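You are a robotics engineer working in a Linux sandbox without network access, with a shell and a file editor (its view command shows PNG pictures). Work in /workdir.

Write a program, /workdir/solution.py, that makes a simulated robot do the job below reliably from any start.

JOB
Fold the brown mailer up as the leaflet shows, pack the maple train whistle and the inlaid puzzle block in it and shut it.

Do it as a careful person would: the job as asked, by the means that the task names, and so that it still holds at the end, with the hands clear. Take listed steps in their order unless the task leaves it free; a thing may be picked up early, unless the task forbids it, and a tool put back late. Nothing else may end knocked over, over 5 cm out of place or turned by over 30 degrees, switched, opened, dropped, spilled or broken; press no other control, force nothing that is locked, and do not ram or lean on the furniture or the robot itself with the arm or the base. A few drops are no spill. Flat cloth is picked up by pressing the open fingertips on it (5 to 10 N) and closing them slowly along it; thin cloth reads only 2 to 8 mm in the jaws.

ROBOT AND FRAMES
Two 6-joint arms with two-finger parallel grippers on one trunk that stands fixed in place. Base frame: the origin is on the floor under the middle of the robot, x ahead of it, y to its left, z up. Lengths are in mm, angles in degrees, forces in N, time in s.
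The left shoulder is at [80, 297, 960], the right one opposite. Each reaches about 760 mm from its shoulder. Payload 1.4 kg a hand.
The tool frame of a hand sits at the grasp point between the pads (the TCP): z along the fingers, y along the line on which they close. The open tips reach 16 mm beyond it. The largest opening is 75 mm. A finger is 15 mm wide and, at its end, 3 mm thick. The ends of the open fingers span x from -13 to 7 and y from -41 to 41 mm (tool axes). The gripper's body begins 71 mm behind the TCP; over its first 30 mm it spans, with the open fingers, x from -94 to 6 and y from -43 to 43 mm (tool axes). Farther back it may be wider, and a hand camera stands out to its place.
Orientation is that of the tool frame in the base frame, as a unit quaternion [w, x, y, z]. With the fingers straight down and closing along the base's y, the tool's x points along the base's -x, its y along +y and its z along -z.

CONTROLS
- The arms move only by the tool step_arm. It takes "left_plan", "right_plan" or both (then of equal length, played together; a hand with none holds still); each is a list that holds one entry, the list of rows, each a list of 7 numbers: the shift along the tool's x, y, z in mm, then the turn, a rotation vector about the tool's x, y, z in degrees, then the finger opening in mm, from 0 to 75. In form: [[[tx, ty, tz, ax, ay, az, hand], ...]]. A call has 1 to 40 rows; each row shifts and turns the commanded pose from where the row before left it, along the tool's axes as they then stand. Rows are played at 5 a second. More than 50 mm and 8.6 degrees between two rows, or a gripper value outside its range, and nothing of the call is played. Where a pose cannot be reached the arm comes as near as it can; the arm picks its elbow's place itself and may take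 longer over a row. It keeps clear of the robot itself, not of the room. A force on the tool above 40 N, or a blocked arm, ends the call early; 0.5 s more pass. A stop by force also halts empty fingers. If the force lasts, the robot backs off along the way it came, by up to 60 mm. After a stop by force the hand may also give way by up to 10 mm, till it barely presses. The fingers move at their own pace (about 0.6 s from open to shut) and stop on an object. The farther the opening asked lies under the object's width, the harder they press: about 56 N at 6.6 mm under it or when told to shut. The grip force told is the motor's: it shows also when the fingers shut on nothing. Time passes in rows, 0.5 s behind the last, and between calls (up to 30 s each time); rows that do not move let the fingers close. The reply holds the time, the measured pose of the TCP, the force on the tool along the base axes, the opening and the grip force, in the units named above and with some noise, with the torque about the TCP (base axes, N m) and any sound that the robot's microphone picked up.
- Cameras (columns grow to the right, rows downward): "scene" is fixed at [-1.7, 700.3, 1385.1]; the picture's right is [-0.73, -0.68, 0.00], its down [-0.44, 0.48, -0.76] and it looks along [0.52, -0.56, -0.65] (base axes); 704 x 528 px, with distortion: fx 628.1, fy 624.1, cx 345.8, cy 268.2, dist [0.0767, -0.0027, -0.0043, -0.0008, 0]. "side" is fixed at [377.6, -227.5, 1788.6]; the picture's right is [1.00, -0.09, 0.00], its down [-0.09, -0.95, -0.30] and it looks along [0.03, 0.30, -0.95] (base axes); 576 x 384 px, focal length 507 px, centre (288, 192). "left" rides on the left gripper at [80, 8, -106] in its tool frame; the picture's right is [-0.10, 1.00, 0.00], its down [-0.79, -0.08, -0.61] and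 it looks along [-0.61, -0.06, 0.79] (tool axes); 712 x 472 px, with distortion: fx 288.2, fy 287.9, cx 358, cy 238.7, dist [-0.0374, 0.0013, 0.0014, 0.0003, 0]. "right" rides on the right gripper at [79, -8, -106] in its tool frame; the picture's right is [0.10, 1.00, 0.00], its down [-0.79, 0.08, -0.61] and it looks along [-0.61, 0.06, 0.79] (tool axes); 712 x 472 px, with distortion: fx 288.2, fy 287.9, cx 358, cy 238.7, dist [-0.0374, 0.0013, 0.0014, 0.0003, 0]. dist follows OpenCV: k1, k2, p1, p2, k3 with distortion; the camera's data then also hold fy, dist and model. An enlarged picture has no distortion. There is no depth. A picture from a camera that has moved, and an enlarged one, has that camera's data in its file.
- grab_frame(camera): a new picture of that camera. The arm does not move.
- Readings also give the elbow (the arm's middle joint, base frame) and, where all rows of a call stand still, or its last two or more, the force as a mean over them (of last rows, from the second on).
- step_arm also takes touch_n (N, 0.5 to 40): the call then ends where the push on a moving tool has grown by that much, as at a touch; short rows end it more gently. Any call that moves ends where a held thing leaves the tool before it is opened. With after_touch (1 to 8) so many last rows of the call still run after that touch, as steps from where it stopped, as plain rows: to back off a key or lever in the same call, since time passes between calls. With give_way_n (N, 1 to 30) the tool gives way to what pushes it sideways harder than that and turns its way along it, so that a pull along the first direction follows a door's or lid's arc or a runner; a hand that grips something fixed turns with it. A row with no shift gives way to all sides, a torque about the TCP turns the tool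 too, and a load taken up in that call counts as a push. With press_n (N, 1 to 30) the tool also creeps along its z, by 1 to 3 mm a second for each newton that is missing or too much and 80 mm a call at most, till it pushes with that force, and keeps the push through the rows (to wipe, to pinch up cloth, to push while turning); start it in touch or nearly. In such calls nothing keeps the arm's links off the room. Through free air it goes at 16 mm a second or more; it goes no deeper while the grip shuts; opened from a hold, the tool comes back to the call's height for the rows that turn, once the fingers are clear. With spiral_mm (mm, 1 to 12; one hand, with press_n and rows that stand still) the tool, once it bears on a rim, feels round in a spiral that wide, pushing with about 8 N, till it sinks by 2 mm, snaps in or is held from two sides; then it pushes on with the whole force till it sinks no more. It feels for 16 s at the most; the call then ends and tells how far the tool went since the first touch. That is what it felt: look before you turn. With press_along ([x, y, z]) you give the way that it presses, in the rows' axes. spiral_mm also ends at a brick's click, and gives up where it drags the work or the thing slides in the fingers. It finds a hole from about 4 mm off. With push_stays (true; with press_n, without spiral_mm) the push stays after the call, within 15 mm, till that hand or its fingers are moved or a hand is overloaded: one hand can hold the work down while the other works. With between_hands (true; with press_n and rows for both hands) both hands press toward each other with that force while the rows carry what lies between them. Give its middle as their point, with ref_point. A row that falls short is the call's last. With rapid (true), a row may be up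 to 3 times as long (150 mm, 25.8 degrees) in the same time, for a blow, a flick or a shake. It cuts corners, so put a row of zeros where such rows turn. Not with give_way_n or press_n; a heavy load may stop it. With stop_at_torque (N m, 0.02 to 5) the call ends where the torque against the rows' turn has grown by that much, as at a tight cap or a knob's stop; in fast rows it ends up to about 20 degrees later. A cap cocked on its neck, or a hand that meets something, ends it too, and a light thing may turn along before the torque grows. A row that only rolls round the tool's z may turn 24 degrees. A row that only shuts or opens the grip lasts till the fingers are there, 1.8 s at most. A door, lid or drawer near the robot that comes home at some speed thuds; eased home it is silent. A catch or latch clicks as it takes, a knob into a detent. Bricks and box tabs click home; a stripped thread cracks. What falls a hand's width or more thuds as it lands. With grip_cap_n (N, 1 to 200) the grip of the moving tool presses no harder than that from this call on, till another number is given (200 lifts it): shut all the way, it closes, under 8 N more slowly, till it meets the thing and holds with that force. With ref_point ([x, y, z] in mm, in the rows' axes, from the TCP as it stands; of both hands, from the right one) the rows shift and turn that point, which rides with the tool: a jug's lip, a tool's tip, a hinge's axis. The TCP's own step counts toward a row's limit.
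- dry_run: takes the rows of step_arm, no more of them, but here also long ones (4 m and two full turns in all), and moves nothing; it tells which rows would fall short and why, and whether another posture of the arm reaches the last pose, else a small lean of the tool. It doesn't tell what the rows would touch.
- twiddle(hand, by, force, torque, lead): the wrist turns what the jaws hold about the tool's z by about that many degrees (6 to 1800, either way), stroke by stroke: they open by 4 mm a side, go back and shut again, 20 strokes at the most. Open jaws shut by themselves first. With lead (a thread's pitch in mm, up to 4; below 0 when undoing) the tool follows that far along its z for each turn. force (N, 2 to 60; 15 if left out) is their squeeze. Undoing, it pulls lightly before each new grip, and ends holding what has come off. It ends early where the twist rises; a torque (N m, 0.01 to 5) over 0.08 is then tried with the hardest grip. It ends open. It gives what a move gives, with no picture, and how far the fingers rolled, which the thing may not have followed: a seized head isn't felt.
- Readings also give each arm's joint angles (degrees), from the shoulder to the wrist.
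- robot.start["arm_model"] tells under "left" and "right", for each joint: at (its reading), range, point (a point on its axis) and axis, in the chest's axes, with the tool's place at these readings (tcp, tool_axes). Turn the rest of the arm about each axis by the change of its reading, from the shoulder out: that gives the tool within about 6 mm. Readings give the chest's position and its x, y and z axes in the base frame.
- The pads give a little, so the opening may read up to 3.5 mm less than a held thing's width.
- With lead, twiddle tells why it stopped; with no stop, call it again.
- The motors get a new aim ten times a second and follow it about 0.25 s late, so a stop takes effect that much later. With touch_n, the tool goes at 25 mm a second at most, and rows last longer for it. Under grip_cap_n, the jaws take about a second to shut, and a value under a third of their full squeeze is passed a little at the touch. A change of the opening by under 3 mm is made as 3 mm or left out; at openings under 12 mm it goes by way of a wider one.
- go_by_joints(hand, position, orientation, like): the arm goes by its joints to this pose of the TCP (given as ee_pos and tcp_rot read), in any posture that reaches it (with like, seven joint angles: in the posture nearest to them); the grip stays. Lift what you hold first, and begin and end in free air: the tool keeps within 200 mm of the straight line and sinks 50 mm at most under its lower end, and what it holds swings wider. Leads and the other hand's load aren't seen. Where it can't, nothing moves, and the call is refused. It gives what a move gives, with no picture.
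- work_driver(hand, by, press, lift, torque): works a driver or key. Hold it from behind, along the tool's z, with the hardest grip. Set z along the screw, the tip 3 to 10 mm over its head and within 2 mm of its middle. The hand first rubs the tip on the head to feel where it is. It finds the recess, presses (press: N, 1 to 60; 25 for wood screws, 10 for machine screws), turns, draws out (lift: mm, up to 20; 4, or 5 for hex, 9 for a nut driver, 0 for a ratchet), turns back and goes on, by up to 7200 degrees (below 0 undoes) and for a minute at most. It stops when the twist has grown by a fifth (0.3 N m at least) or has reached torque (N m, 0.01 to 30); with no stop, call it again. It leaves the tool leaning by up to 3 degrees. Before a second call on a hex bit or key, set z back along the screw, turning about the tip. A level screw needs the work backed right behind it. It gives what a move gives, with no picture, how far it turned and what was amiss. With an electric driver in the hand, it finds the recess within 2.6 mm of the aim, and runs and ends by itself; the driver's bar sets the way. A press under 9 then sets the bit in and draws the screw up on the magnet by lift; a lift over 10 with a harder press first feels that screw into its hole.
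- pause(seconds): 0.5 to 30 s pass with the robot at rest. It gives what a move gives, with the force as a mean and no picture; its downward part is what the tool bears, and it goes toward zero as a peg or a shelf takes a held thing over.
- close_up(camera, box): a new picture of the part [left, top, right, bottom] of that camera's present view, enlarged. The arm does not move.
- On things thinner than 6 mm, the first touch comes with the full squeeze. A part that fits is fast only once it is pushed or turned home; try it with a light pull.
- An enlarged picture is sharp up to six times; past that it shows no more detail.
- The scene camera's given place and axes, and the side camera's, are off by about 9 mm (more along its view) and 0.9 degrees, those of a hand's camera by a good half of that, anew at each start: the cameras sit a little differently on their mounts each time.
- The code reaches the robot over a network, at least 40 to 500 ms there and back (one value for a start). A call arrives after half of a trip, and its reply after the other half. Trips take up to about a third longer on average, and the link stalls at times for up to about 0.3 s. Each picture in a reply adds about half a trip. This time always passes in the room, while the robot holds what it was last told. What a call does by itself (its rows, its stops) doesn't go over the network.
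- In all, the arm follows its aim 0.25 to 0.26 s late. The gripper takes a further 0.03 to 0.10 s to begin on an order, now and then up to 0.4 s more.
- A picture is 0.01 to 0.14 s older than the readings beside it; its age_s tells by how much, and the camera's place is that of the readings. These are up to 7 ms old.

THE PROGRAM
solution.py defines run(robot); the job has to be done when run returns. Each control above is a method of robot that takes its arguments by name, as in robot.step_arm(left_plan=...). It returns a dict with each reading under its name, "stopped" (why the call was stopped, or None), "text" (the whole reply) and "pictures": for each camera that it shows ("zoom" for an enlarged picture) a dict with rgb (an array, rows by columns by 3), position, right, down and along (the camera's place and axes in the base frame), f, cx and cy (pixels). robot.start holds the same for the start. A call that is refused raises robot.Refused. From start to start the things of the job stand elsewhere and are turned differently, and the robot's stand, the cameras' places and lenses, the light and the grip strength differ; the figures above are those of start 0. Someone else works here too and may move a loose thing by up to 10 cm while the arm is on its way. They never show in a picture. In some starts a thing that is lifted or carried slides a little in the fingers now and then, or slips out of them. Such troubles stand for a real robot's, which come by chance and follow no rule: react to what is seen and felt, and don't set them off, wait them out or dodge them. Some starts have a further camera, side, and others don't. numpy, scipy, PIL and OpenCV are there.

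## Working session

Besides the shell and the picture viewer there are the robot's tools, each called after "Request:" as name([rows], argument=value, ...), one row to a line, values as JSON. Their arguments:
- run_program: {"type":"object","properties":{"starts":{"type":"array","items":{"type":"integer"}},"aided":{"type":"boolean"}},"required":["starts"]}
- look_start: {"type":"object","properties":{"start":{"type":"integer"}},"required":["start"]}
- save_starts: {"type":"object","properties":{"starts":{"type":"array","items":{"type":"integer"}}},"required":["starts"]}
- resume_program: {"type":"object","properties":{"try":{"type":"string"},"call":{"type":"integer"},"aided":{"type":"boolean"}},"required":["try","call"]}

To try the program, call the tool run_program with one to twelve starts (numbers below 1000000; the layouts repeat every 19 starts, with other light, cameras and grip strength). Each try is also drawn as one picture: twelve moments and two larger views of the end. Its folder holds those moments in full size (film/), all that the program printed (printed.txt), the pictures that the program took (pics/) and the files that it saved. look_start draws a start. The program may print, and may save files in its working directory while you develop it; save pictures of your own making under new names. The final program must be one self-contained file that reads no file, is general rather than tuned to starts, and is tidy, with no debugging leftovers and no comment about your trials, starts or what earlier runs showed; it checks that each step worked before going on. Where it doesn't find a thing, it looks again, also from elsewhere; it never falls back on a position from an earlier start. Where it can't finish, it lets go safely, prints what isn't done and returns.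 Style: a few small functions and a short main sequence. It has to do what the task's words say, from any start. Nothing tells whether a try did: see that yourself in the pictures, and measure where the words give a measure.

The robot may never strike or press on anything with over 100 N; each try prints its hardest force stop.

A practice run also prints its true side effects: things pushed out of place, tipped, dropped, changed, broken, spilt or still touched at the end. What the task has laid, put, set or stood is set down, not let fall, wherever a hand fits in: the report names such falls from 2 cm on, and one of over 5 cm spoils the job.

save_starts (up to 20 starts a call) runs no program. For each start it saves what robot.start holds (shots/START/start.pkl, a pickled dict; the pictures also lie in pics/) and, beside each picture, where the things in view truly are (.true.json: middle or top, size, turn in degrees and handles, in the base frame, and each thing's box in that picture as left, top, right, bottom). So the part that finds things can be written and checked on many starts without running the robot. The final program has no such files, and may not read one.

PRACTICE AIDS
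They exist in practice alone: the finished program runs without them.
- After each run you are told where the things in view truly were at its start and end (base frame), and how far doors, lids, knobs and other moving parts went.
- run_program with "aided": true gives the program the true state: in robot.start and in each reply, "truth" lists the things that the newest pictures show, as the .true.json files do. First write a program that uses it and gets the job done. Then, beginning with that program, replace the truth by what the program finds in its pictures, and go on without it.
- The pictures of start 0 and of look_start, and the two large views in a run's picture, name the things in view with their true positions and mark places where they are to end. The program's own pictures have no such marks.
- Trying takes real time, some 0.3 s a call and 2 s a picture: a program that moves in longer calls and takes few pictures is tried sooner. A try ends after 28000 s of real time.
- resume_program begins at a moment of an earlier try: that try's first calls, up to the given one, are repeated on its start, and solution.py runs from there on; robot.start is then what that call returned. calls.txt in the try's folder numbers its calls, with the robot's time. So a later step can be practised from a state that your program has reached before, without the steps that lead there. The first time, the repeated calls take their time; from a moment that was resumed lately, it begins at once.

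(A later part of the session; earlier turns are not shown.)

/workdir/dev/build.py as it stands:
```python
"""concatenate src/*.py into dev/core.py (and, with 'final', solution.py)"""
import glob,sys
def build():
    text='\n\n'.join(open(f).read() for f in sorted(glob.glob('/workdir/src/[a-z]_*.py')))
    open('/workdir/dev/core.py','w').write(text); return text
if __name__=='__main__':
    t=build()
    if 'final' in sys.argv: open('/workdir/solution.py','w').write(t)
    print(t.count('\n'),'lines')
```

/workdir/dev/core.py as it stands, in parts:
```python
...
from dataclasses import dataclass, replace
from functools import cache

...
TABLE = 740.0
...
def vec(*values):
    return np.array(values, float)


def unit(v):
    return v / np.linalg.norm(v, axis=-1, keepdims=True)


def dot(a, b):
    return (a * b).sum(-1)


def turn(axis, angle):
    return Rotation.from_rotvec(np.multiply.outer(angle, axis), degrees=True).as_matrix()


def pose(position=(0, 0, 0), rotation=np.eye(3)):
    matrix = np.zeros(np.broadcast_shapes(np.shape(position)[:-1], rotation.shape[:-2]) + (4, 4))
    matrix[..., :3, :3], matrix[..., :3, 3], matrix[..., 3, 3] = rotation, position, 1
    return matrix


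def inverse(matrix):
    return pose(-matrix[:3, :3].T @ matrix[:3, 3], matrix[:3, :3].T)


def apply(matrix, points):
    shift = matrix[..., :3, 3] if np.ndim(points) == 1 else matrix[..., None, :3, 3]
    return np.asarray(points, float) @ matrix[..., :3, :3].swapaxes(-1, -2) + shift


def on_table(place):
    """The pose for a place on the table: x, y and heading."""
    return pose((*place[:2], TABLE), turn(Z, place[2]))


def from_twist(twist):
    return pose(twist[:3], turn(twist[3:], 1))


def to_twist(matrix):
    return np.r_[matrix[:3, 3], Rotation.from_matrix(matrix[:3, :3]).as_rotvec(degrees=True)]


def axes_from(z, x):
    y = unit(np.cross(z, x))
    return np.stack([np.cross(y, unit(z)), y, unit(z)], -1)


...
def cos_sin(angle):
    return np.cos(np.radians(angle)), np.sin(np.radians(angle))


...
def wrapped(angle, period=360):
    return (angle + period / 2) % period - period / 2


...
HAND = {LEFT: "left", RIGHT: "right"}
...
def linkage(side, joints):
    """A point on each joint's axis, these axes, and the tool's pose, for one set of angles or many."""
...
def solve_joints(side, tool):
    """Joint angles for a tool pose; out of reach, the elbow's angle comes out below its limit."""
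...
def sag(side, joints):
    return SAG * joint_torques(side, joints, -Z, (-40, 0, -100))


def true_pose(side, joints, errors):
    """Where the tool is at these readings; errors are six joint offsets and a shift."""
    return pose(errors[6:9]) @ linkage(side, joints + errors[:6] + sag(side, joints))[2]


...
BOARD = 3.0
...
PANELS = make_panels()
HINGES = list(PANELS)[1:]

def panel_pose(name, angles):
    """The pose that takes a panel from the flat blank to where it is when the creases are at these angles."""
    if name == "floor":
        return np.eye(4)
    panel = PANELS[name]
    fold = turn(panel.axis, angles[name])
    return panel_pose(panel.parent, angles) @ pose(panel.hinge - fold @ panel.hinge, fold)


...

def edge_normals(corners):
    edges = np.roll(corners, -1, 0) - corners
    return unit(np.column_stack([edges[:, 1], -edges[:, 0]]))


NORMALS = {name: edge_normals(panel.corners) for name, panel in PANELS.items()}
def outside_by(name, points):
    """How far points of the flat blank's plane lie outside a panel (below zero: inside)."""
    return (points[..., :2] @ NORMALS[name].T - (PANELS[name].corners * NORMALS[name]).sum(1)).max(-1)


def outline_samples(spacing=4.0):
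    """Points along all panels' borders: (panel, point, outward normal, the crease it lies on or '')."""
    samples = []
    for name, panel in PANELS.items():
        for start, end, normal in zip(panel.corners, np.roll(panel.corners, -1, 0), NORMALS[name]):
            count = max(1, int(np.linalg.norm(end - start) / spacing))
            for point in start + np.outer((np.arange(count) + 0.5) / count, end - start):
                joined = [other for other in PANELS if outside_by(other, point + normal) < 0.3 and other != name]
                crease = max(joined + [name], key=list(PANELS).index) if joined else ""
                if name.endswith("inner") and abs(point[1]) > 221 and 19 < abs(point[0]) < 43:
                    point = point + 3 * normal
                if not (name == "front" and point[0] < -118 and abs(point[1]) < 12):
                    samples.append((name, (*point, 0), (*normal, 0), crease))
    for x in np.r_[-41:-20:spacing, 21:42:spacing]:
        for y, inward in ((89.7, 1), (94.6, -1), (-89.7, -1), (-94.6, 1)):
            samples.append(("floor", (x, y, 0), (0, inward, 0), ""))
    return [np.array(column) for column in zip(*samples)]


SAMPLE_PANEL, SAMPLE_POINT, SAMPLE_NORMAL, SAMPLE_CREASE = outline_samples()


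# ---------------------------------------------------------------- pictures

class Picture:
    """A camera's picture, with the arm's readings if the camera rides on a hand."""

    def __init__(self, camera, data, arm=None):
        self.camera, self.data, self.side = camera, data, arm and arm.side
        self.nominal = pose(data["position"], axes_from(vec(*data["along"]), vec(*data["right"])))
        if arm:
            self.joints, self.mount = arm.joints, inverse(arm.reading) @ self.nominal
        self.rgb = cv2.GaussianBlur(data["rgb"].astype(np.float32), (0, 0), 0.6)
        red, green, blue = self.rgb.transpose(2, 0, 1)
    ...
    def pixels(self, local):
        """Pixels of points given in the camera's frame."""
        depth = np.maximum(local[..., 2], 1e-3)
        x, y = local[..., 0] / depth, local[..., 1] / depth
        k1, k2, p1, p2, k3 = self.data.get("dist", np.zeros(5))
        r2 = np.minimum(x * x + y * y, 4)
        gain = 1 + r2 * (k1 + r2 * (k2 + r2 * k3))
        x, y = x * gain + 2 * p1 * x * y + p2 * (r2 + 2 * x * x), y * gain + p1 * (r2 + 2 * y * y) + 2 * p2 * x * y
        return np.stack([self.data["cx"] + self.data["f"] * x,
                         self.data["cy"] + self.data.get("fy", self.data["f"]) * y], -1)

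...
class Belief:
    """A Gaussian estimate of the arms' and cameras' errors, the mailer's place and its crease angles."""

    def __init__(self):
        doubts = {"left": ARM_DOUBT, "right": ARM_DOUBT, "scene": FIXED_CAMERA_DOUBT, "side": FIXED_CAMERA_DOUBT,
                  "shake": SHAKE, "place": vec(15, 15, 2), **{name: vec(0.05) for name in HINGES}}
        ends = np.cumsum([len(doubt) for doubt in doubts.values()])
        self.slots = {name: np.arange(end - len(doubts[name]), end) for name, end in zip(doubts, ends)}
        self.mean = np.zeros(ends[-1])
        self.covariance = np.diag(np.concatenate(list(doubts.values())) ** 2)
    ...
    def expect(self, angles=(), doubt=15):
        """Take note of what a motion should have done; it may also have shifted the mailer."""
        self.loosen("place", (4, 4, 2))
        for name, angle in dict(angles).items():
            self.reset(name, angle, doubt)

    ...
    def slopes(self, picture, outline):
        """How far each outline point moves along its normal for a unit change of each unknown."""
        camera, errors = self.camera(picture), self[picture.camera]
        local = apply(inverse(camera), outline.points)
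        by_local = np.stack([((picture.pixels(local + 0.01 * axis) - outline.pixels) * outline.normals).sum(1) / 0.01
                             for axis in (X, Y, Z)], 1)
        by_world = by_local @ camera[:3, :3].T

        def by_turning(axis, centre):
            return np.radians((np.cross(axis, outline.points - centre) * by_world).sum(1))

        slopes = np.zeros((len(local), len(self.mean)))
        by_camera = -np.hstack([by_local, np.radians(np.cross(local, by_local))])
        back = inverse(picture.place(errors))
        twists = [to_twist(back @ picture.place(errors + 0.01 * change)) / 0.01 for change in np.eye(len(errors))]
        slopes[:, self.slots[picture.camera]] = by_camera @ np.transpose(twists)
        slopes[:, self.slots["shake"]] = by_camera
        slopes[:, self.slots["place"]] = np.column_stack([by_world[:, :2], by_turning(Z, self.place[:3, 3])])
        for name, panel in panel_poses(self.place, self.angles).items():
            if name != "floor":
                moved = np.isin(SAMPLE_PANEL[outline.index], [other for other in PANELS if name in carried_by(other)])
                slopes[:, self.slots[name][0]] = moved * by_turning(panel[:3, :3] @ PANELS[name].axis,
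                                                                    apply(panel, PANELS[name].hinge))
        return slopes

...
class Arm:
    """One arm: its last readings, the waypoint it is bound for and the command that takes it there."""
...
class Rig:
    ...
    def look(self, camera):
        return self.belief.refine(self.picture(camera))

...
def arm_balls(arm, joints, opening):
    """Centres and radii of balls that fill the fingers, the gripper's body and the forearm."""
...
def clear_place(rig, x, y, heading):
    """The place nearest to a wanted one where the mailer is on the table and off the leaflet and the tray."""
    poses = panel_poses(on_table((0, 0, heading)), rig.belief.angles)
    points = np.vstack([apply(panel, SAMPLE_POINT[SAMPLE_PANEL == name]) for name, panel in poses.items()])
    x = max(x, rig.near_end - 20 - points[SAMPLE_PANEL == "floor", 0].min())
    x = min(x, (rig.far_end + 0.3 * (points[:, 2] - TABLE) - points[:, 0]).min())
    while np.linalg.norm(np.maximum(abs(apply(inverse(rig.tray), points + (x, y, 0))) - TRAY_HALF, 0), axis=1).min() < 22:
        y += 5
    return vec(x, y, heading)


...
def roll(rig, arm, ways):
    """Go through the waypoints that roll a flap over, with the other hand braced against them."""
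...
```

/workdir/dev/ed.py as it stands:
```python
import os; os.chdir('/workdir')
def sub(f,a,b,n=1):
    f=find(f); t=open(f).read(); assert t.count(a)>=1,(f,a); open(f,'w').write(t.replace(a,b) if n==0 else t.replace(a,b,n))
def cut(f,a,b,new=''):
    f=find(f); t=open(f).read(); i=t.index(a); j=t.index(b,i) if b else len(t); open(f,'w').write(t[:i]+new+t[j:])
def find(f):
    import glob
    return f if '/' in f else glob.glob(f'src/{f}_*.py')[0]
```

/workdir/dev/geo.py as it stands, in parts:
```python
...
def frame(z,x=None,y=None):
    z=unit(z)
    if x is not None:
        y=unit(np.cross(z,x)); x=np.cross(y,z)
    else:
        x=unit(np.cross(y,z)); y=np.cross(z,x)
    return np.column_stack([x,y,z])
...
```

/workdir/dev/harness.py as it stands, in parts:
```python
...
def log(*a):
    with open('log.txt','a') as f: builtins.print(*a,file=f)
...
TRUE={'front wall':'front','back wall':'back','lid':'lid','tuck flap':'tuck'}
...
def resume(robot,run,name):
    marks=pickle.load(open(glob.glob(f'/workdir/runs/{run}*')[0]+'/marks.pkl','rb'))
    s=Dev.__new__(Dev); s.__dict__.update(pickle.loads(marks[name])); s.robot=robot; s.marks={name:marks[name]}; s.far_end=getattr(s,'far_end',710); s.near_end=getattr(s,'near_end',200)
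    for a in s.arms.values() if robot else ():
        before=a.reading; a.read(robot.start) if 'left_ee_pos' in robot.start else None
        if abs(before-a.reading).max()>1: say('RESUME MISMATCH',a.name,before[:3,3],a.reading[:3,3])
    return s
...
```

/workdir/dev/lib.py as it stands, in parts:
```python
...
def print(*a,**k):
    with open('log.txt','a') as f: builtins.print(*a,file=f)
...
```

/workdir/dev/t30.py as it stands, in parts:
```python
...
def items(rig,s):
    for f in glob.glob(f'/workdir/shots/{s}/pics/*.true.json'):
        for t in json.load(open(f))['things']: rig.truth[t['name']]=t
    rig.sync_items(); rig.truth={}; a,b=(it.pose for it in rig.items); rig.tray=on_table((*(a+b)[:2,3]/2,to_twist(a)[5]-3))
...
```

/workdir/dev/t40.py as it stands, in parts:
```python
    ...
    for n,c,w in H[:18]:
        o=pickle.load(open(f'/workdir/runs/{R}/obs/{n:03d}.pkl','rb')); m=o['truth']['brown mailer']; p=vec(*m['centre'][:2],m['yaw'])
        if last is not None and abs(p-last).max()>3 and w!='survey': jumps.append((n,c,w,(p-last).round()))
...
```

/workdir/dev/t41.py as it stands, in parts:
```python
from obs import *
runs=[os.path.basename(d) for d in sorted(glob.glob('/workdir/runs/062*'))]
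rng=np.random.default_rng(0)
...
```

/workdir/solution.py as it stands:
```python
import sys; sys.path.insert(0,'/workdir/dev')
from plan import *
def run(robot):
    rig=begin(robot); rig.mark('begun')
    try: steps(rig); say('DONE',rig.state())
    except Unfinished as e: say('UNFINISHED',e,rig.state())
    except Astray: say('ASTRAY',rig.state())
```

```bash
cd /workdir; cp -r src src_ctx9; cat > src/d_vision.py <<'E'
# ---------------------------------------------------------------- pictures

class Picture:
    """A camera's picture, with the arm's readings if the camera rides on a hand."""

    def __init__(self, camera, data, arm=None):
        self.camera, self.data, self.side = camera, data, arm and arm.side
        self.nominal = pose(data["position"], axes_from(vec(*data["along"]), vec(*data["right"])))
        if arm:
            self.joints, self.mount = arm.joints, inverse(arm.reading) @ self.nominal
        rgb = blurred(data["rgb"], 0.6)
        red, green, blue = rgb.transpose(2, 0, 1)
        self.size, self.bright, self.tan = vec(*red.shape[::-1]), rgb.max(2), red - blue + 0.15 * green
        red, green, blue = np.log(blurred(rgb, 0.8) + 4).transpose(2, 0, 1)
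        warmth, tint = red - blue, green - (red + blue) / 2
        grey = (abs(warmth + 0.05) < 0.2) & (abs(tint) < 0.05) & (self.bright > 110)
        self.warmth, self.tint = (each - np.median(np.r_[each[grey], 0]) for each in (warmth, tint))
        self.brown = np.clip(self.warmth / 0.16 - 0.6, 0, 1) * (self.tint > -0.03) * (self.tint < 0.2)
        dark = cv2.morphologyEx(np.uint8((self.bright < 95) & (self.warmth < 0.25)), cv2.MORPH_OPEN, np.ones((9, 9)))
        self.blocked = cv2.dilate(dark, np.ones((7, 7)))

    @cached_property
    def lines(self):
        """For each of eight directions, how clearly an edge runs square to it near each pixel."""
        down, right = np.gradient(blurred(np.log(np.maximum(self.tan, 0) + 25), 0.9))
        across = [abs(cos * right + sin * down) for cos, sin in zip(*np.float32(cos_sin(np.arange(8) * 22.5)))]
        return np.array([blurred(cv2.dilate(np.clip((across[k] - 1.5 * across[k - 4]) * 30 - 0.2, 0, 1), np.ones((3, 3))), 1.3)
                         for k in range(8)])

    def place(self, errors):
        held = true_pose(self.side, self.joints, errors) @ self.mount if self.side else self.nominal
        return held @ from_twist(errors[-12:-6]) @ from_twist(errors[-6:])

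    def pixels(self, local):
        """Pixels of points given in the camera's frame."""
        depth = np.maximum(local[..., 2], 1e-3)
        x, y = local[..., 0] / depth, local[..., 1] / depth
        k1, k2, p1, p2, k3 = self.data.get("dist", [0] * 5)
        r2 = np.minimum(x * x + y * y, 4)
        gain = 1 + r2 * (k1 + r2 * (k2 + r2 * k3))
        x, y = x * gain + 2 * p1 * x * y + p2 * (r2 + 2 * x * x), y * gain + p1 * (r2 + 2 * y * y) + 2 * p2 * x * y
        return np.stack([self.data["cx"] + self.data["f"] * x,
                         self.data["cy"] + self.data.get("fy", self.data["f"]) * y], -1)

    def block(self, centres, radii):
        """Leave out what lies behind some balls, given in the camera's frame."""
        for centre, radius, pixel in zip(centres, radii, self.pixels(centres)):
            if centre[2] > 2 * radius and (abs(centre[:2]) < 1.5 * centre[2]).all():
                cv2.circle(self.blocked, np.int32(pixel), int(self.data["f"] * radius / centre[2]), 1, -1)

    def at(self, image, pixels, *layer):
        columns, rows = np.moveaxis(np.clip(pixels + 0.5, 0, self.size - 1).astype(int), -1, 0)
        return image[(*layer, rows, columns)]

    def shows(self, pixels):
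        return (abs(pixels - self.size / 2) < self.size / 2 - 3).all(-1) & (self.at(self.blocked, pixels) == 0)


def blurred(image, sigma):
    return cv2.GaussianBlur(np.float32(image), (0, 0), sigma)


@dataclass
class Outline:
    """Points on the borders of a thing's faces, as a camera would see them."""
    index: np.ndarray
    points: np.ndarray         # in the camera's frame
    pixels: np.ndarray
    normals: np.ndarray
    weights: np.ndarray        # zero where a point is hidden
    free: np.ndarray           # nothing of the thing itself lies behind the point

    def seen(self):
        return Outline(*(values[self.weights > 0] for values in vars(self).values()))


def project(picture, index, points, outward, along, seen, free):
    pixels = picture.pixels(points)
    tangents = picture.pixels(points + along) - pixels
    normals = unit(tangents[..., ::-1] * (1, -1) + 1e-9)
    normals *= np.sign(dot(picture.pixels(points + outward) - pixels, normals))[..., None]
    seen = seen & picture.shows(pixels) & (points[..., 2] > 30)
    return Outline(index, points, pixels, normals, seen * np.minimum(np.linalg.norm(tangents, axis=-1) * 1.5, 1), free)


def mailer_outline(picture, camera, place, angles, without=(), every=1):
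    """The mailer's outline in a picture; with a stack of places or of angles, a stack of outlines."""
    poses = np.stack(np.broadcast_arrays(*panel_poses(inverse(camera) @ place, angles).values()), -3)
    normals, origins = poses[..., :3, 2], poses[..., :3, 3]
    depths = dot(normals, origins) + BOARD / 2
    counted = np.array([name not in without for name in PANELS])
    index = np.flatnonzero(counted[SAMPLE_PANEL])[::every]
    panel, inner_face = poses[..., SAMPLE_PANEL[index], :3, :], depths[..., SAMPLE_PANEL[index]] < 0
    x, y, z, origin = np.moveaxis(panel, -1, 0)
    middle = x * SAMPLE_POINT[index, :1] + y * SAMPLE_POINT[index, 1:2] + z * BOARD / 2 + origin
    outward = x * SAMPLE_NORMAL[index, :1] + y * SAMPLE_NORMAL[index, 1:2]
    points = middle + z * BOARD * (inner_face[..., None] - 0.5)
    folded = np.stack(np.broadcast_arrays(180, *(angles[name] for name in HINGES)), -1)[..., SAMPLE_CREASE[index]] > 40
    seen = (abs(dot(z, unit(points))) > 0.12) & folded & ((SAMPLE_CREASE[index] == 0) | ~inner_face)
    rays, corners = np.float32(points + outward), dot(poses[..., CORNER_PANEL, :3, :], CORNER_POINT[:, None])
    sides = np.cross(corners, corners[..., NEXT_CORNER, :]) * np.sign(depths[..., CORNER_PANEL, None])
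    hit = np.logical_and.reduceat(rays @ np.float32(sides).swapaxes(-1, -2) > 0, FIRST_CORNER, -1) & counted
    hit &= SAMPLE_PANEL[index, None] != np.arange(len(PANELS))
    nearer = abs(rays @ normals.swapaxes(-1, -2)) > abs(depths[..., None, :])
    return project(picture, index, points, outward, np.cross(z, outward), seen & ~(hit & nearer).any(-1), ~hit.any(-1))


def evidence(picture, outline):
    """How much the picture speaks for each point of the mailer's outline (below zero: against it)."""
    pixels, normals, free = outline.pixels, outline.normals, outline.free
    direction = np.round(np.arctan2(normals[..., 1], normals[..., 0]) * 8 / np.pi).astype(int) % 8
    inside, outside, far_inside, far_outside = (picture.at(picture.brown, pixels + step * normals) for step in (-2.5, 4, -7, 9))
    colours = np.where(free, inside - 0.3 - 0.7 * outside + 0.4 * (far_inside - far_outside - 1), inside + 0.5 * outside - 1.5)
    return outline.weights * (picture.at(picture.lines, pixels, direction) - 0.35 + colours)


def edge_offsets(picture, outline, reaches):
    """For each outline point, how far along its normal the face ends, and whether it clearly does."""
    steps = np.arange(-reaches.max(initial=0) - 3, reaches.max(initial=0) + 3.1, 0.5)
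    line = outline.pixels[:, None] + steps[:, None] * outline.normals[:, None]
    profile = map_coordinates(picture.tan, [line[..., 1], line[..., 0]], order=1, mode="nearest")
    drop = -2 * gaussian_filter1d(profile, 1.5, axis=1, order=1)
    drop = np.where(outline.free[:, None], drop, abs(drop)) * picture.shows(line) * (abs(steps) <= reaches[:, None])
    best = np.clip((drop * np.exp(-0.5 * (steps / reaches[:, None]) ** 2)).argmax(1), 1, len(steps) - 2)
    before, peak, after = (drop[np.arange(len(best)), best + k] for k in (-1, 0, 1))
    offsets = steps[best] + 0.25 * np.clip((before - after) / (before - 2 * peak + after - 1e-9), -1, 1)
    return offsets, peak > 3


# ---------------------------------------------------------------- what is known from the pictures

SHAKE = vec(0.8, 0.8, 0.8, 0.15, 0.15, 0.15)     # what the model leaves unexplained in one picture
ARM_DOUBT = np.r_[0.5, 0.8, 0.8, 3, 1.3, 2.5, 15, 8, 5, 3.5, 3.5, 5, 0.4, 0.4, 0.4, SHAKE]
SCENE_DOUBT = np.r_[6, 6, 12, 0.6, 0.6, 0.6, SHAKE]


class Belief:
    """A Gaussian estimate of the arms' and cameras' errors, the mailer's place and its crease angles."""

    def __init__(self):
        doubts = {"left": ARM_DOUBT, "right": ARM_DOUBT, "scene": SCENE_DOUBT, "place": vec(15, 15, 2),
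                  **{name: vec(0.05) for name in HINGES}}
        ends = np.cumsum([len(doubt) for doubt in doubts.values()])
        self.slots = {name: np.arange(end - len(doubts[name]), end) for name, end in zip(doubts, ends)}
        self.mean = np.zeros(ends[-1])
        self.covariance = np.diag(np.concatenate(list(doubts.values())) ** 2)

    def __getitem__(self, name):
        values = self.mean[self.slots[name]]
        return values if len(values) > 1 else values[0]

    def __setitem__(self, name, value):
        self.mean[self.slots[name]] = value

    def doubt(self, name):
        return np.sqrt(np.diag(self.covariance)[self.slots[name]]).max()

    def reset(self, name, value, doubt):
        slots = self.slots[name][-np.size(value):]
        self.mean[slots] = value
        self.covariance[slots, :] = self.covariance[:, slots] = 0
        self.covariance[slots, slots] = np.square(doubt)

    def loosen(self, name, doubt):
        self.covariance[self.slots[name], self.slots[name]] += np.square(doubt)

    def expect(self, angles=(), doubt=15):
        """Take note of what a motion should have done; it may also have shifted the mailer."""
        self.loosen("place", (4, 4, 2))
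        for name, angle in dict(angles).items():
            self.reset(name, angle, doubt)

    @contextmanager
    def supposing(self, changes):
        known = self.mean.copy()
        for name, value in changes.items():
            self[name] = value
        yield
        self.mean = known

    @property
    def place(self):
        return on_table(self["place"])

    @property
    def angles(self):
        return {name: self[name] for name in HINGES}

    def camera(self, picture):
        return picture.place(self[picture.camera])

    def outline(self, picture, angles=(), **options):
        return mailer_outline(picture, self.camera(picture), self.place, {**self.angles, **dict(angles)}, **options)

    def slopes(self, picture, outline):
        """How far each outline point moves along its normal for a unit change of each unknown."""
        back, errors, local = inverse(self.camera(picture)), self[picture.camera], outline.points
        by_local = np.stack([dot(picture.pixels(local + 0.01 * axis) - outline.pixels, outline.normals) / 0.01
                             for axis in (X, Y, Z)], 1)

        def by_turning(frame, axis, centre):
            return np.radians(dot(np.cross(frame[:3, :3] @ axis, local - apply(frame, centre)), by_local))

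        slopes = np.zeros((len(local), len(self.mean)))
        twists = to_twist(back @ picture.place(errors + 0.01 * np.eye(len(errors)))) / 0.01
        slopes[:, self.slots[picture.camera]] = -np.hstack([by_local, np.radians(np.cross(local, by_local))]) @ twists.T
        slopes[:, self.slots["place"]] = np.column_stack([by_local @ back[:3, :2], by_turning(back @ self.place, Z, 0 * Z)])
        for name, panel in list(panel_poses(back @ self.place, self.angles).items())[1:]:
            moved = CARRIES[name][SAMPLE_PANEL[outline.index]]
            slopes[:, self.slots[name][0]] = moved * by_turning(panel, PANELS[name].axis, PANELS[name].hinge)
        return slopes

    def refine(self, pictures, start=()):
        """Fit the outline to the pictures' edges, beginning from some better guesses than the estimate's own."""
        prior, information, doubts = self.mean.copy(), np.linalg.inv(self.covariance), self.covariance.copy()
        for name, value in dict(start).items():
            self[name] = value
            doubts[self.slots[name], :] = doubts[:, self.slots[name]] = 0
            doubts[self.slots[name], self.slots[name]] = (4, 4, 1) if name == "place" else 4
        for share in (3, 2, 1.2, 0.6, 0.3, 0):
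            parts = []
            for picture in pictures:
                outline = self.outline(picture).seen()
                slopes = self.slopes(picture, outline)
                reaches = np.minimum(3 + share * np.sqrt(dot(slopes @ doubts, slopes)), 45)
                offsets, clear = edge_offsets(picture, outline, reaches)
                parts.append((slopes, reaches, offsets, clear * outline.weights * np.where(outline.free, 1, 0.3)))
            slopes, reaches, offsets, clear = map(np.concatenate, zip(*parts))
            change = np.zeros_like(prior)
            for narrowing in (2, 3, 4, 6, 8):
                scales = np.maximum(0.6, reaches / narrowing)
                weights = clear / (1 + ((offsets - slopes @ change) / scales) ** 2) ** 2 / (3 * scales) ** 2
                total = information + slopes.T @ (slopes * weights[:, None])
                change = np.linalg.solve(total, slopes.T @ (weights * offsets) + information @ (prior - self.mean))
            self.mean += change
        self.covariance = np.linalg.inv(total)
E
cat > /tmp/e.py <<'E'
from ed import *
sub('a','from functools import cache','from functools import cache, cached_property')
sub('a','''def from_twist(twist):
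    return pose(twist[:3], turn(twist[3:], 1))''','''def from_twist(twist):
    return pose(twist[..., :3], turn(twist[..., 3:], 1))''')
sub('a','''    return np.r_[matrix[:3, 3], Rotation.from_matrix(matrix[:3, :3]).as_rotvec(degrees=True)]''','''    return np.concatenate([matrix[..., :3, 3], Rotation.from_matrix(matrix[..., :3, :3]).as_rotvec(degrees=True)], -1)''')
sub('a','''    return pose((*place[:2], TABLE), turn(Z, place[2]))''','''    return pose(np.multiply(place, (1, 1, 0)) + TABLE * Z, turn(Z, np.asarray(place)[..., 2]))''')
sub('b','''    return pose(errors[6:9]) @ linkage(side, joints + errors[:6] + sag(side, joints))[2]''','''    return pose(errors[..., 6:9]) @ linkage(side, joints + errors[..., :6] + sag(side, joints))[2]''')
cut('c','def panel_pose(name','def edge_normals','''def crease_turn(name, angle):
    fold = turn(PANELS[name].axis, angle)
    return pose(PANELS[name].hinge - fold @ PANELS[name].hinge, fold)


def panel_pose(name, angles):
    """The pose that takes a panel from the flat blank to where it is when the creases are at these angles."""
    return np.eye(4) if name == "floor" else panel_pose(PANELS[name].parent, angles) @ crease_turn(name, angles[name])


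def panel_poses(place, angles):
    poses = {"floor": place}
    for name in HINGES:
        poses[name] = poses[PANELS[name].parent] @ crease_turn(name, angles[name])
    return poses


def hangs_on(name, hinge):
    return name == hinge or name != "floor" and hangs_on(PANELS[name].parent, hinge)


''')
cut('c','def outline_samples',None,'''def outline_samples(spacing=4.0):
    """Points along all panels' borders: (panel's number, point, outward normal, number of the crease it lies on or 0)."""
    samples = []
    for number, (name, panel) in enumerate(PANELS.items()):
        for start, end, normal in zip(panel.corners, np.roll(panel.corners, -1, 0), NORMALS[name]):
            count = max(1, int(np.linalg.norm(end - start) / spacing))
            for point in start + np.outer((np.arange(count) + 0.5) / count, end - start):
                joined = [k for k, other in enumerate(PANELS) if outside_by(other, point + normal) < 0.3 and other != name]
                if name.endswith("inner") and abs(point[1]) > 221 and 19 < abs(point[0]) < 43:
                    point = point + 3 * normal
                if not (name == "front" and point[0] < -118 and abs(point[1]) < 12):
                    samples.append((number, (*point, 0), (*normal, 0), max(number, *joined) if joined else 0))
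    for x in np.r_[-41:-20:spacing, 21:42:spacing]:
        for y, inward in ((89.7, 1), (94.6, -1), (-89.7, -1), (-94.6, 1)):
            samples.append((0, (x, y, 0), (0, inward, 0), 0))
    return [np.array(column) for column in zip(*samples)]


SAMPLE_PANEL, SAMPLE_POINT, SAMPLE_NORMAL, SAMPLE_CREASE = outline_samples()
CARRIES = {hinge: np.array([hangs_on(name, hinge) for name in PANELS]) for hinge in HINGES}
CORNER_POINT = np.array([(*corner, BOARD / 2, 1) for panel in PANELS.values() for corner in panel.corners])
CORNER_PANEL = np.repeat(np.arange(len(PANELS)), [len(panel.corners) for panel in PANELS.values()])
FIRST_CORNER = np.searchsorted(CORNER_PANEL, np.arange(len(PANELS)))
NEXT_CORNER = np.concatenate([np.roll(each, -1) for each in np.split(np.arange(len(CORNER_PANEL)), FIRST_CORNER[1:])])


def mailer_points(place, angles):
    """The outline's points in the base frame."""
    poses = np.array(list(panel_poses(place, angles).values()))[SAMPLE_PANEL]
    return dot(poses[:, :3, :3], SAMPLE_POINT[:, None]) + poses[:, :3, 3]
''')
sub('g','''    poses = panel_poses(on_table((0, 0, heading)), rig.belief.angles)
    points = np.vstack([apply(panel, SAMPLE_POINT[SAMPLE_PANEL == name]) for name, panel in poses.items()])
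    x = max(x, rig.near_end - 20 - points[SAMPLE_PANEL == "floor", 0].min())''','''    points = mailer_points(on_table((0, 0, heading)), rig.belief.angles)
    x = max(x, rig.near_end - 20 - points[SAMPLE_PANEL == 0, 0].min())''')
sub('e','self.belief.refine(self.picture(camera))','self.belief.refine([self.picture(camera)])')
E
cd dev; python3 - < /tmp/e.py; python3 build.py
cat > obs.py <<'E'
"""recorded pictures with their truth"""
from plan import *
import types
@cache
def rundir(run): return glob.glob(f'/workdir/runs/{run}*')[0]
@cache
def files(d):
    ns=sorted(int(f[:-4]) for f in os.listdir(d+'/obs')); fs=sorted((f for f in glob.glob(d+'/pics/*.png') if not os.path.basename(f).startswith('000')),key=lambda f:int(os.path.basename(f).split('_')[0]))
    assert len(fs)>=len(ns),(len(fs),len(ns))
    return dict(zip(ns,fs[-len(ns):]))
def modern(old):
    if 'shake' not in old.slots: return old
    b=Belief(); i=np.concatenate([old.slots[k] for k in b.slots]); j=np.concatenate([b.slots[k][:len(old.slots[k])] for k in b.slots])
    b.mean[j]=old.mean[i]; b.covariance[np.ix_(j,j)]=old.covariance[np.ix_(i,i)]; return b
def raw(run,n):
    o=pickle.load(open(f'{rundir(run)}/obs/{n:03d}.pkl','rb')); o['belief']=modern(o['belief']); T=o['truth']
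    o['angles']={k:0. for k in HINGES}; o['angles'].update({TRUE[k]:t['now'] for k,t in T.items() if k in TRUE})
    m=T['brown mailer']; o['place']=vec(*m['centre'][:2],wrapped(m['yaw']+90,180)); return o
def load(run,n):
    o=raw(run,n); cam=o['camera']; data=dict(o['data']); data['rgb']=cv2.imread(files(rundir(run))[n])[...,::-1].copy()
    b=o['belief']; arms={}
    for side in HAND:
        a=arms[HAND[side]]=Arm.__new__(Arm); a.side,a.name,a.belief,a.reading,a.width,a.load=side,HAND[side],b,o['reading'][side],o['width'][side],np.zeros((0,4)); a.joints=solve_joints(side,a.reading)
    p=o['pic']=Picture(cam,data,arms.get(cam)); o['arms']=arms
    for a in arms.values():
        if a.name!=cam:
            c,r=arm_balls(a,a.joints,a.width); p.block(apply(inverse(b.camera(p)),c),r)
    return o
def numbers(run): return sorted(int(f[:-4]) for f in os.listdir(rundir(run)+'/obs'))
@cache
def heads(run): return [(n,(o:=pickle.load(open(f'{rundir(run)}/obs/{n:03d}.pkl','rb')))['camera'],o['why']) for n in numbers(run)]
def truthful(o):
    b=copy.deepcopy(o['belief']); b.reset('place',o['place'],.5)
    for k,v in o['angles'].items(): b.reset(k,v,.3)
    return b
def draw(pic,b=None,k=1,gamma=1,outline=None,block=False):
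    im=(255*(pic.data['rgb'][...,::-1]/255.)**gamma).astype(np.uint8)
    if block: im[pic.blocked>0]=im[pic.blocked>0]//2+(60,0,0)
    im=cv2.resize(im,None,fx=k,fy=k,interpolation=cv2.INTER_CUBIC)
    if b is not None or outline is not None:
        ol=outline or b.outline(pic).seen(); ev=evidence(pic,ol)
        for i,q in enumerate(ol.pixels): cv2.circle(im,tuple(np.round((q+.5)*k-.5).astype(int)),1,(0,0,255) if ev[i]<0 else (0,200,0) if ol.free[i] else (255,120,0),-1)
    return im
def sheet(ims,c,name='m',scale=1):
    h=max(i.shape[0] for i in ims); w=max(i.shape[1] for i in ims); ims=[cv2.copyMakeBorder(i,0,h-i.shape[0],0,w-i.shape[1],0) for i in ims]
    while len(ims)%c: ims.append(ims[0]*0)
    im=np.vstack([np.hstack(ims[i:i+c]) for i in range(0,len(ims),c)])
    cv2.imwrite(f'/workdir/my/{name}.png',cv2.resize(im,None,fx=scale,fy=scale,interpolation=cv2.INTER_AREA))
def label(im,t): cv2.putText(im,str(t),(4,18),0,0.6,(0,0,255),2); return im
RUNS=[os.path.basename(d) for d in sorted(glob.glob('/workdir/runs/062*'))]
E
python3 - <<'E'
from obs import *
R='062_start38'
ims=[]
for n in (181,279,281,395,609,687):
    t=time.time(); o=load(R,n); b=truthful(o); t1=time.time(); o['pic'].lines; t2=time.time(); b.refine([o['pic']]); t3=time.time(); ol=b.outline(o['pic'],{'back':np.arange(60,120,2.)},every=2); evidence(o['pic'],ol); print(t1-t,t2-t1,t3-t2,time.time()-t3,len(SAMPLE_PANEL))
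    ims.append(label(draw(o['pic'],b,1.5,0.8,block=True)[:560,150:900],n))
sheet(ims,3,'m',0.85)
E
```

```text
1652 linesTraceback (most recent call last):
  File "<stdin>", line 5, in <module>
  File "/workdir/dev/core.py", line 517, in refine
    slopes = self.slopes(picture, outline)
  File "/workdir/dev/core.py", line 498, in slopes
    twists = to_twist(back @ picture.place(errors + 0.01 * np.eye(len(errors)))) / 0.01
                             ~~~~~~~~~~~~~^^^^^^^^^^^^^^^^^^^^^^^^^^^^^^^^^^^^^
  File "/workdir/dev/core.py", line 325, in place
    return held @ from_twist(errors[-12:-6]) @ from_twist(errors[-6:])
                  ~~~~~~~~~~^^^^^^^^^^^^^^^^
  File "/workdir/dev/core.py", line 68, in from_twist
    return pose(twist[..., :3], turn(twist[..., 3:], 1))
                                ~~~~^^^^^^^^^^^^^^^^^^^
  File "/workdir/dev/core.py", line 44, in turn
    return Rotation.from_rotvec(np.multiply.outer(angle, axis), degrees=True).as_matrix()
           ~~~~~~~~~~~~~~~~~~~~^^^^^^^^^^^^^^^^^^^^^^^^^^^^^^^^^^^^^^^^^^^^^^
  File "scipy/spatial/transform/_rotation.pyx", line 1280, in scipy.spatial.transform._rotation.Rotation.from_rotvec
ValueError: Expected `rot_vec` to have shape (3,) or (N, 3), got (6, 18)
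```

View /workdir/my/m.png

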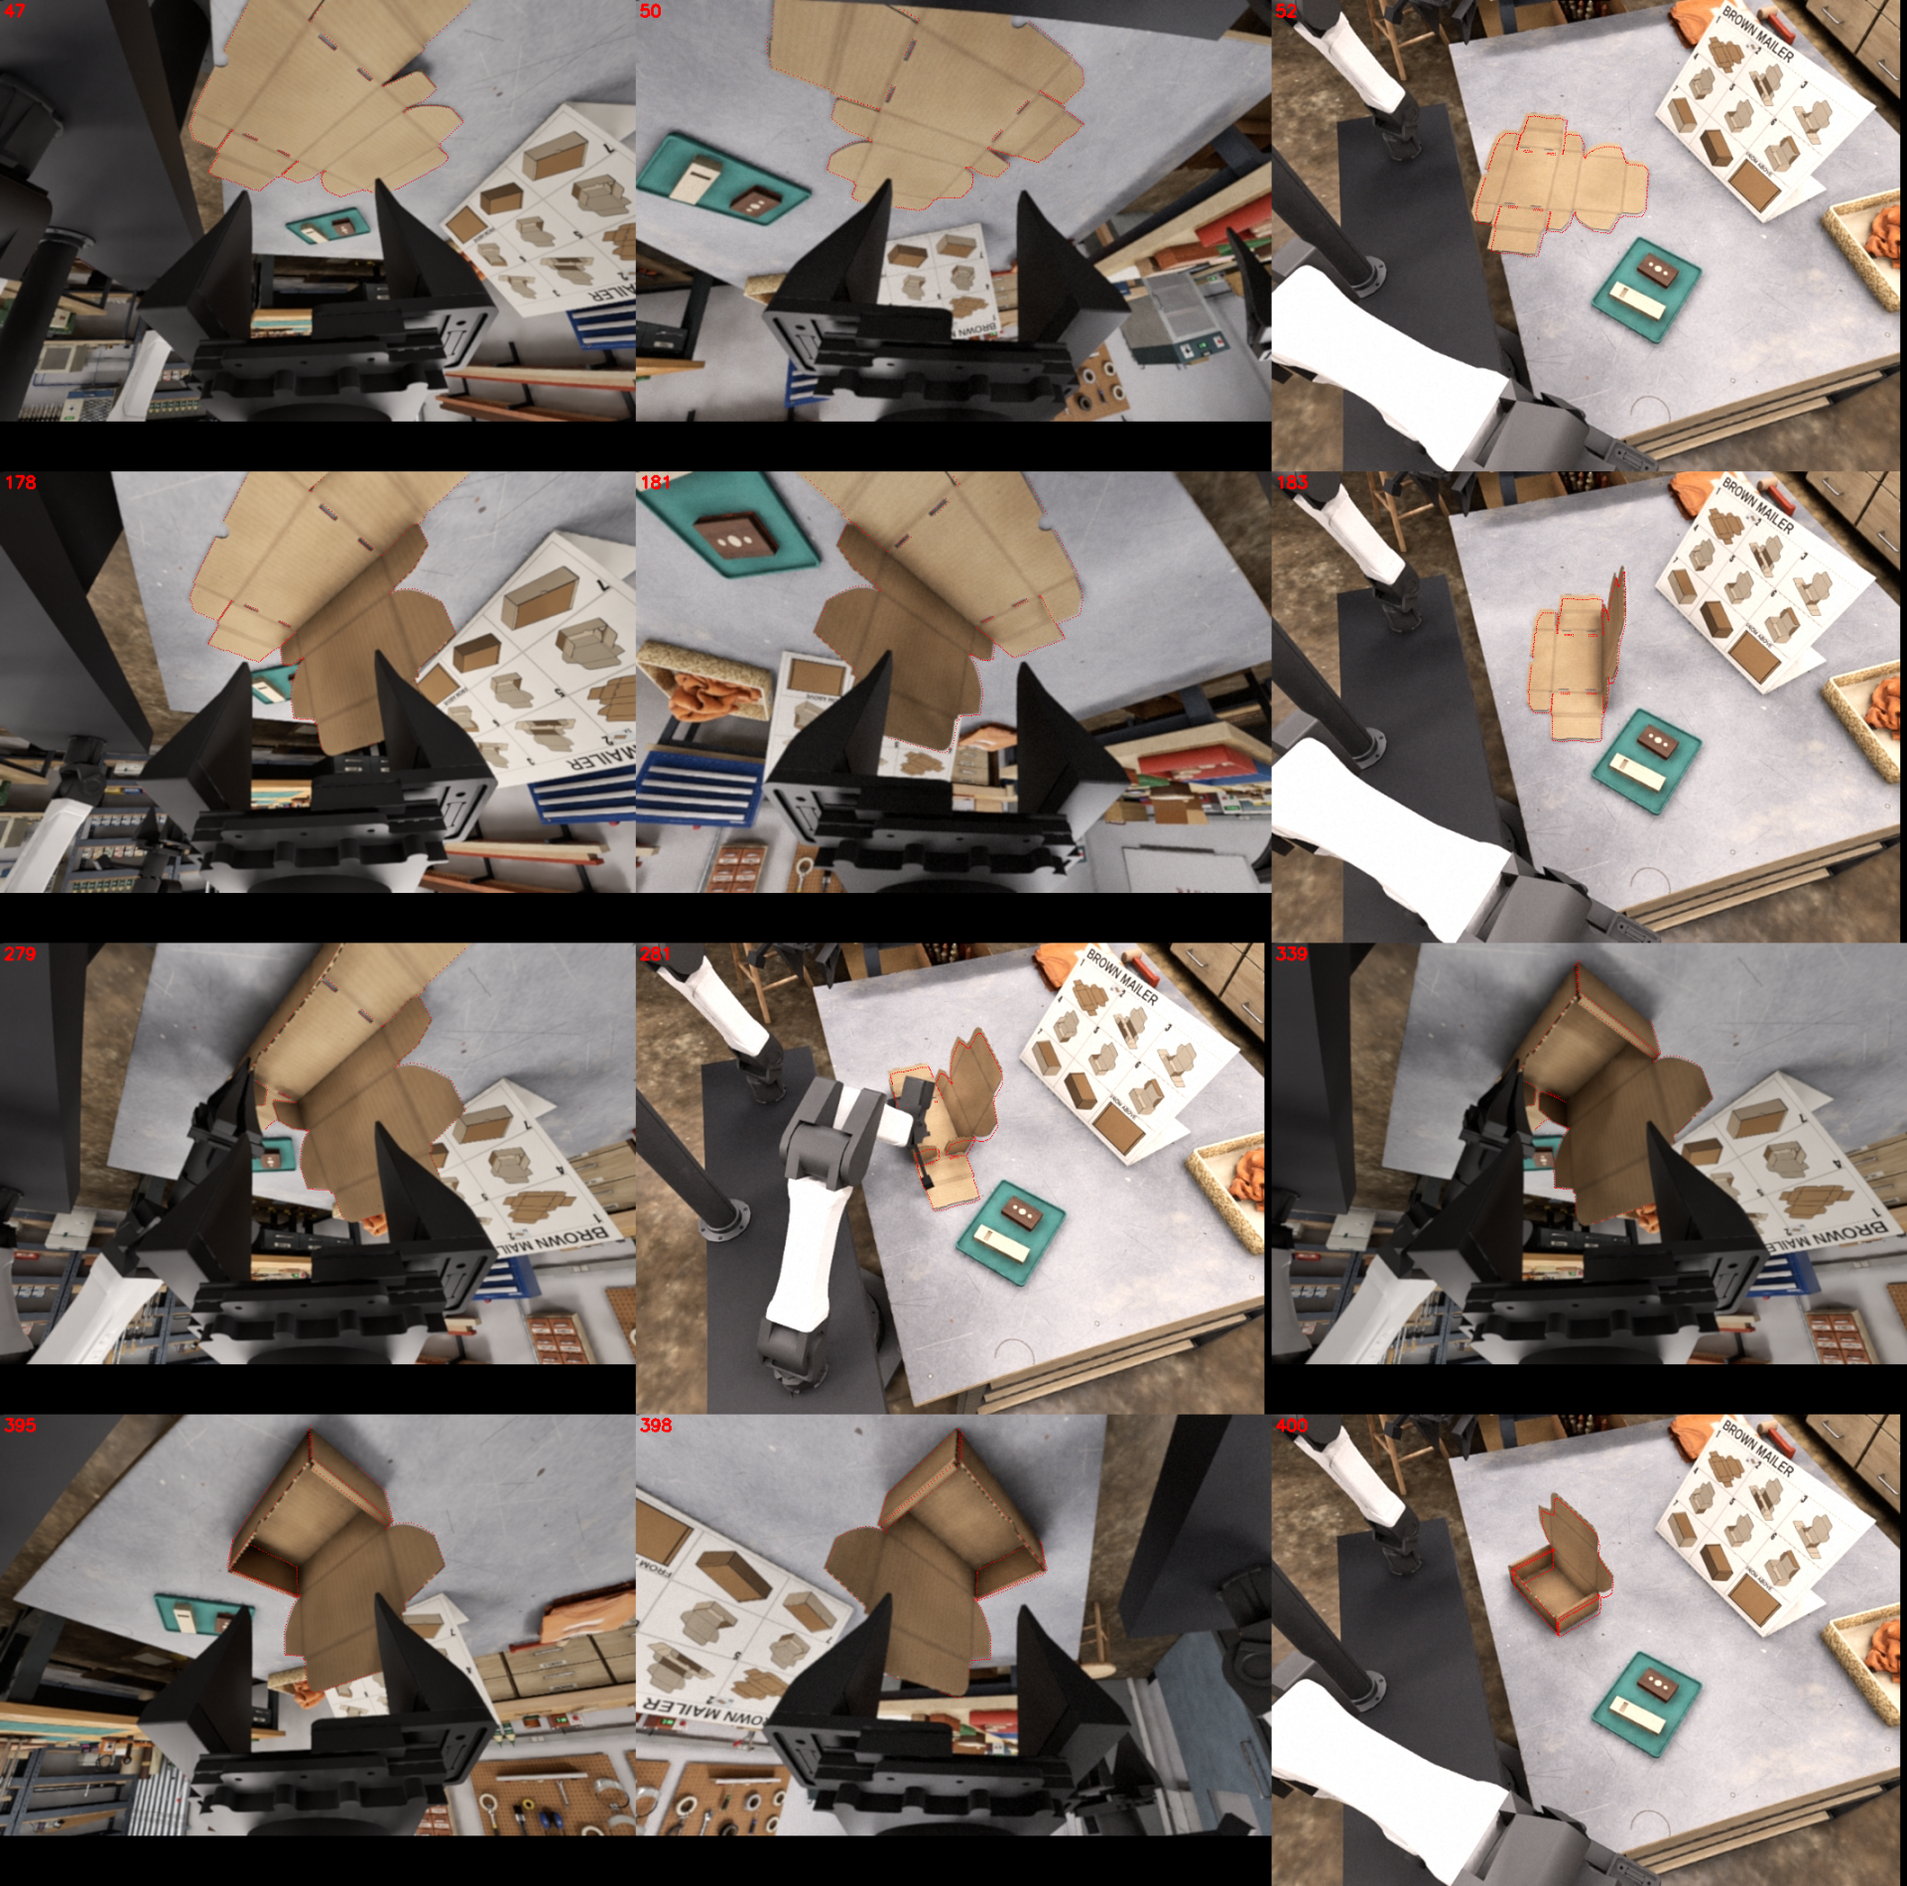

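```bash
cd /workdir/dev; python3 - <<'E'
from ed import *
sub('d','from_twist(errors[-12:-6]) @ from_twist(errors[-6:])','from_twist(errors[..., -12:-6]) @ from_twist(errors[..., -6:])')
E
python3 build.py; rm ../my/m.png; cat > t42.py <<'E'
from obs import *
R=sys.argv[1]
ims=[]
for n in map(int,sys.argv[2:]):
    t=time.time(); o=load(R,n); b=truthful(o); t1=time.time(); o['pic'].lines; t2=time.time(); b.refine([o['pic']]); t3=time.time(); ol=b.outline(o['pic'],{'back':np.arange(60,120,2.)},every=2); evidence(o['pic'],ol); print(np.round([t1-t,t2-t1,t3-t2,time.time()-t3],2).tolist(),len(SAMPLE_PANEL))
    ims.append(label(draw(o['pic'],b,1.5,0.8,block=True)[:560,150:900],n))
sheet(ims,3,'m',0.85)
E
python3 t42.py 062_start38 181 279 281 395 609 687
```

```text
1652 lines
[0.04, 0.01, 0.04, 0.02] 1468
[0.04, 0.01, 0.04, 0.02] 1468
[0.04, 0.01, 0.04, 0.01] 1468
[0.03, 0.01, 0.04, 0.01] 1468
[0.03, 0.01, 0.04, 0.01] 1468
[0.03, 0.01, 0.04, 0.01] 1468
```

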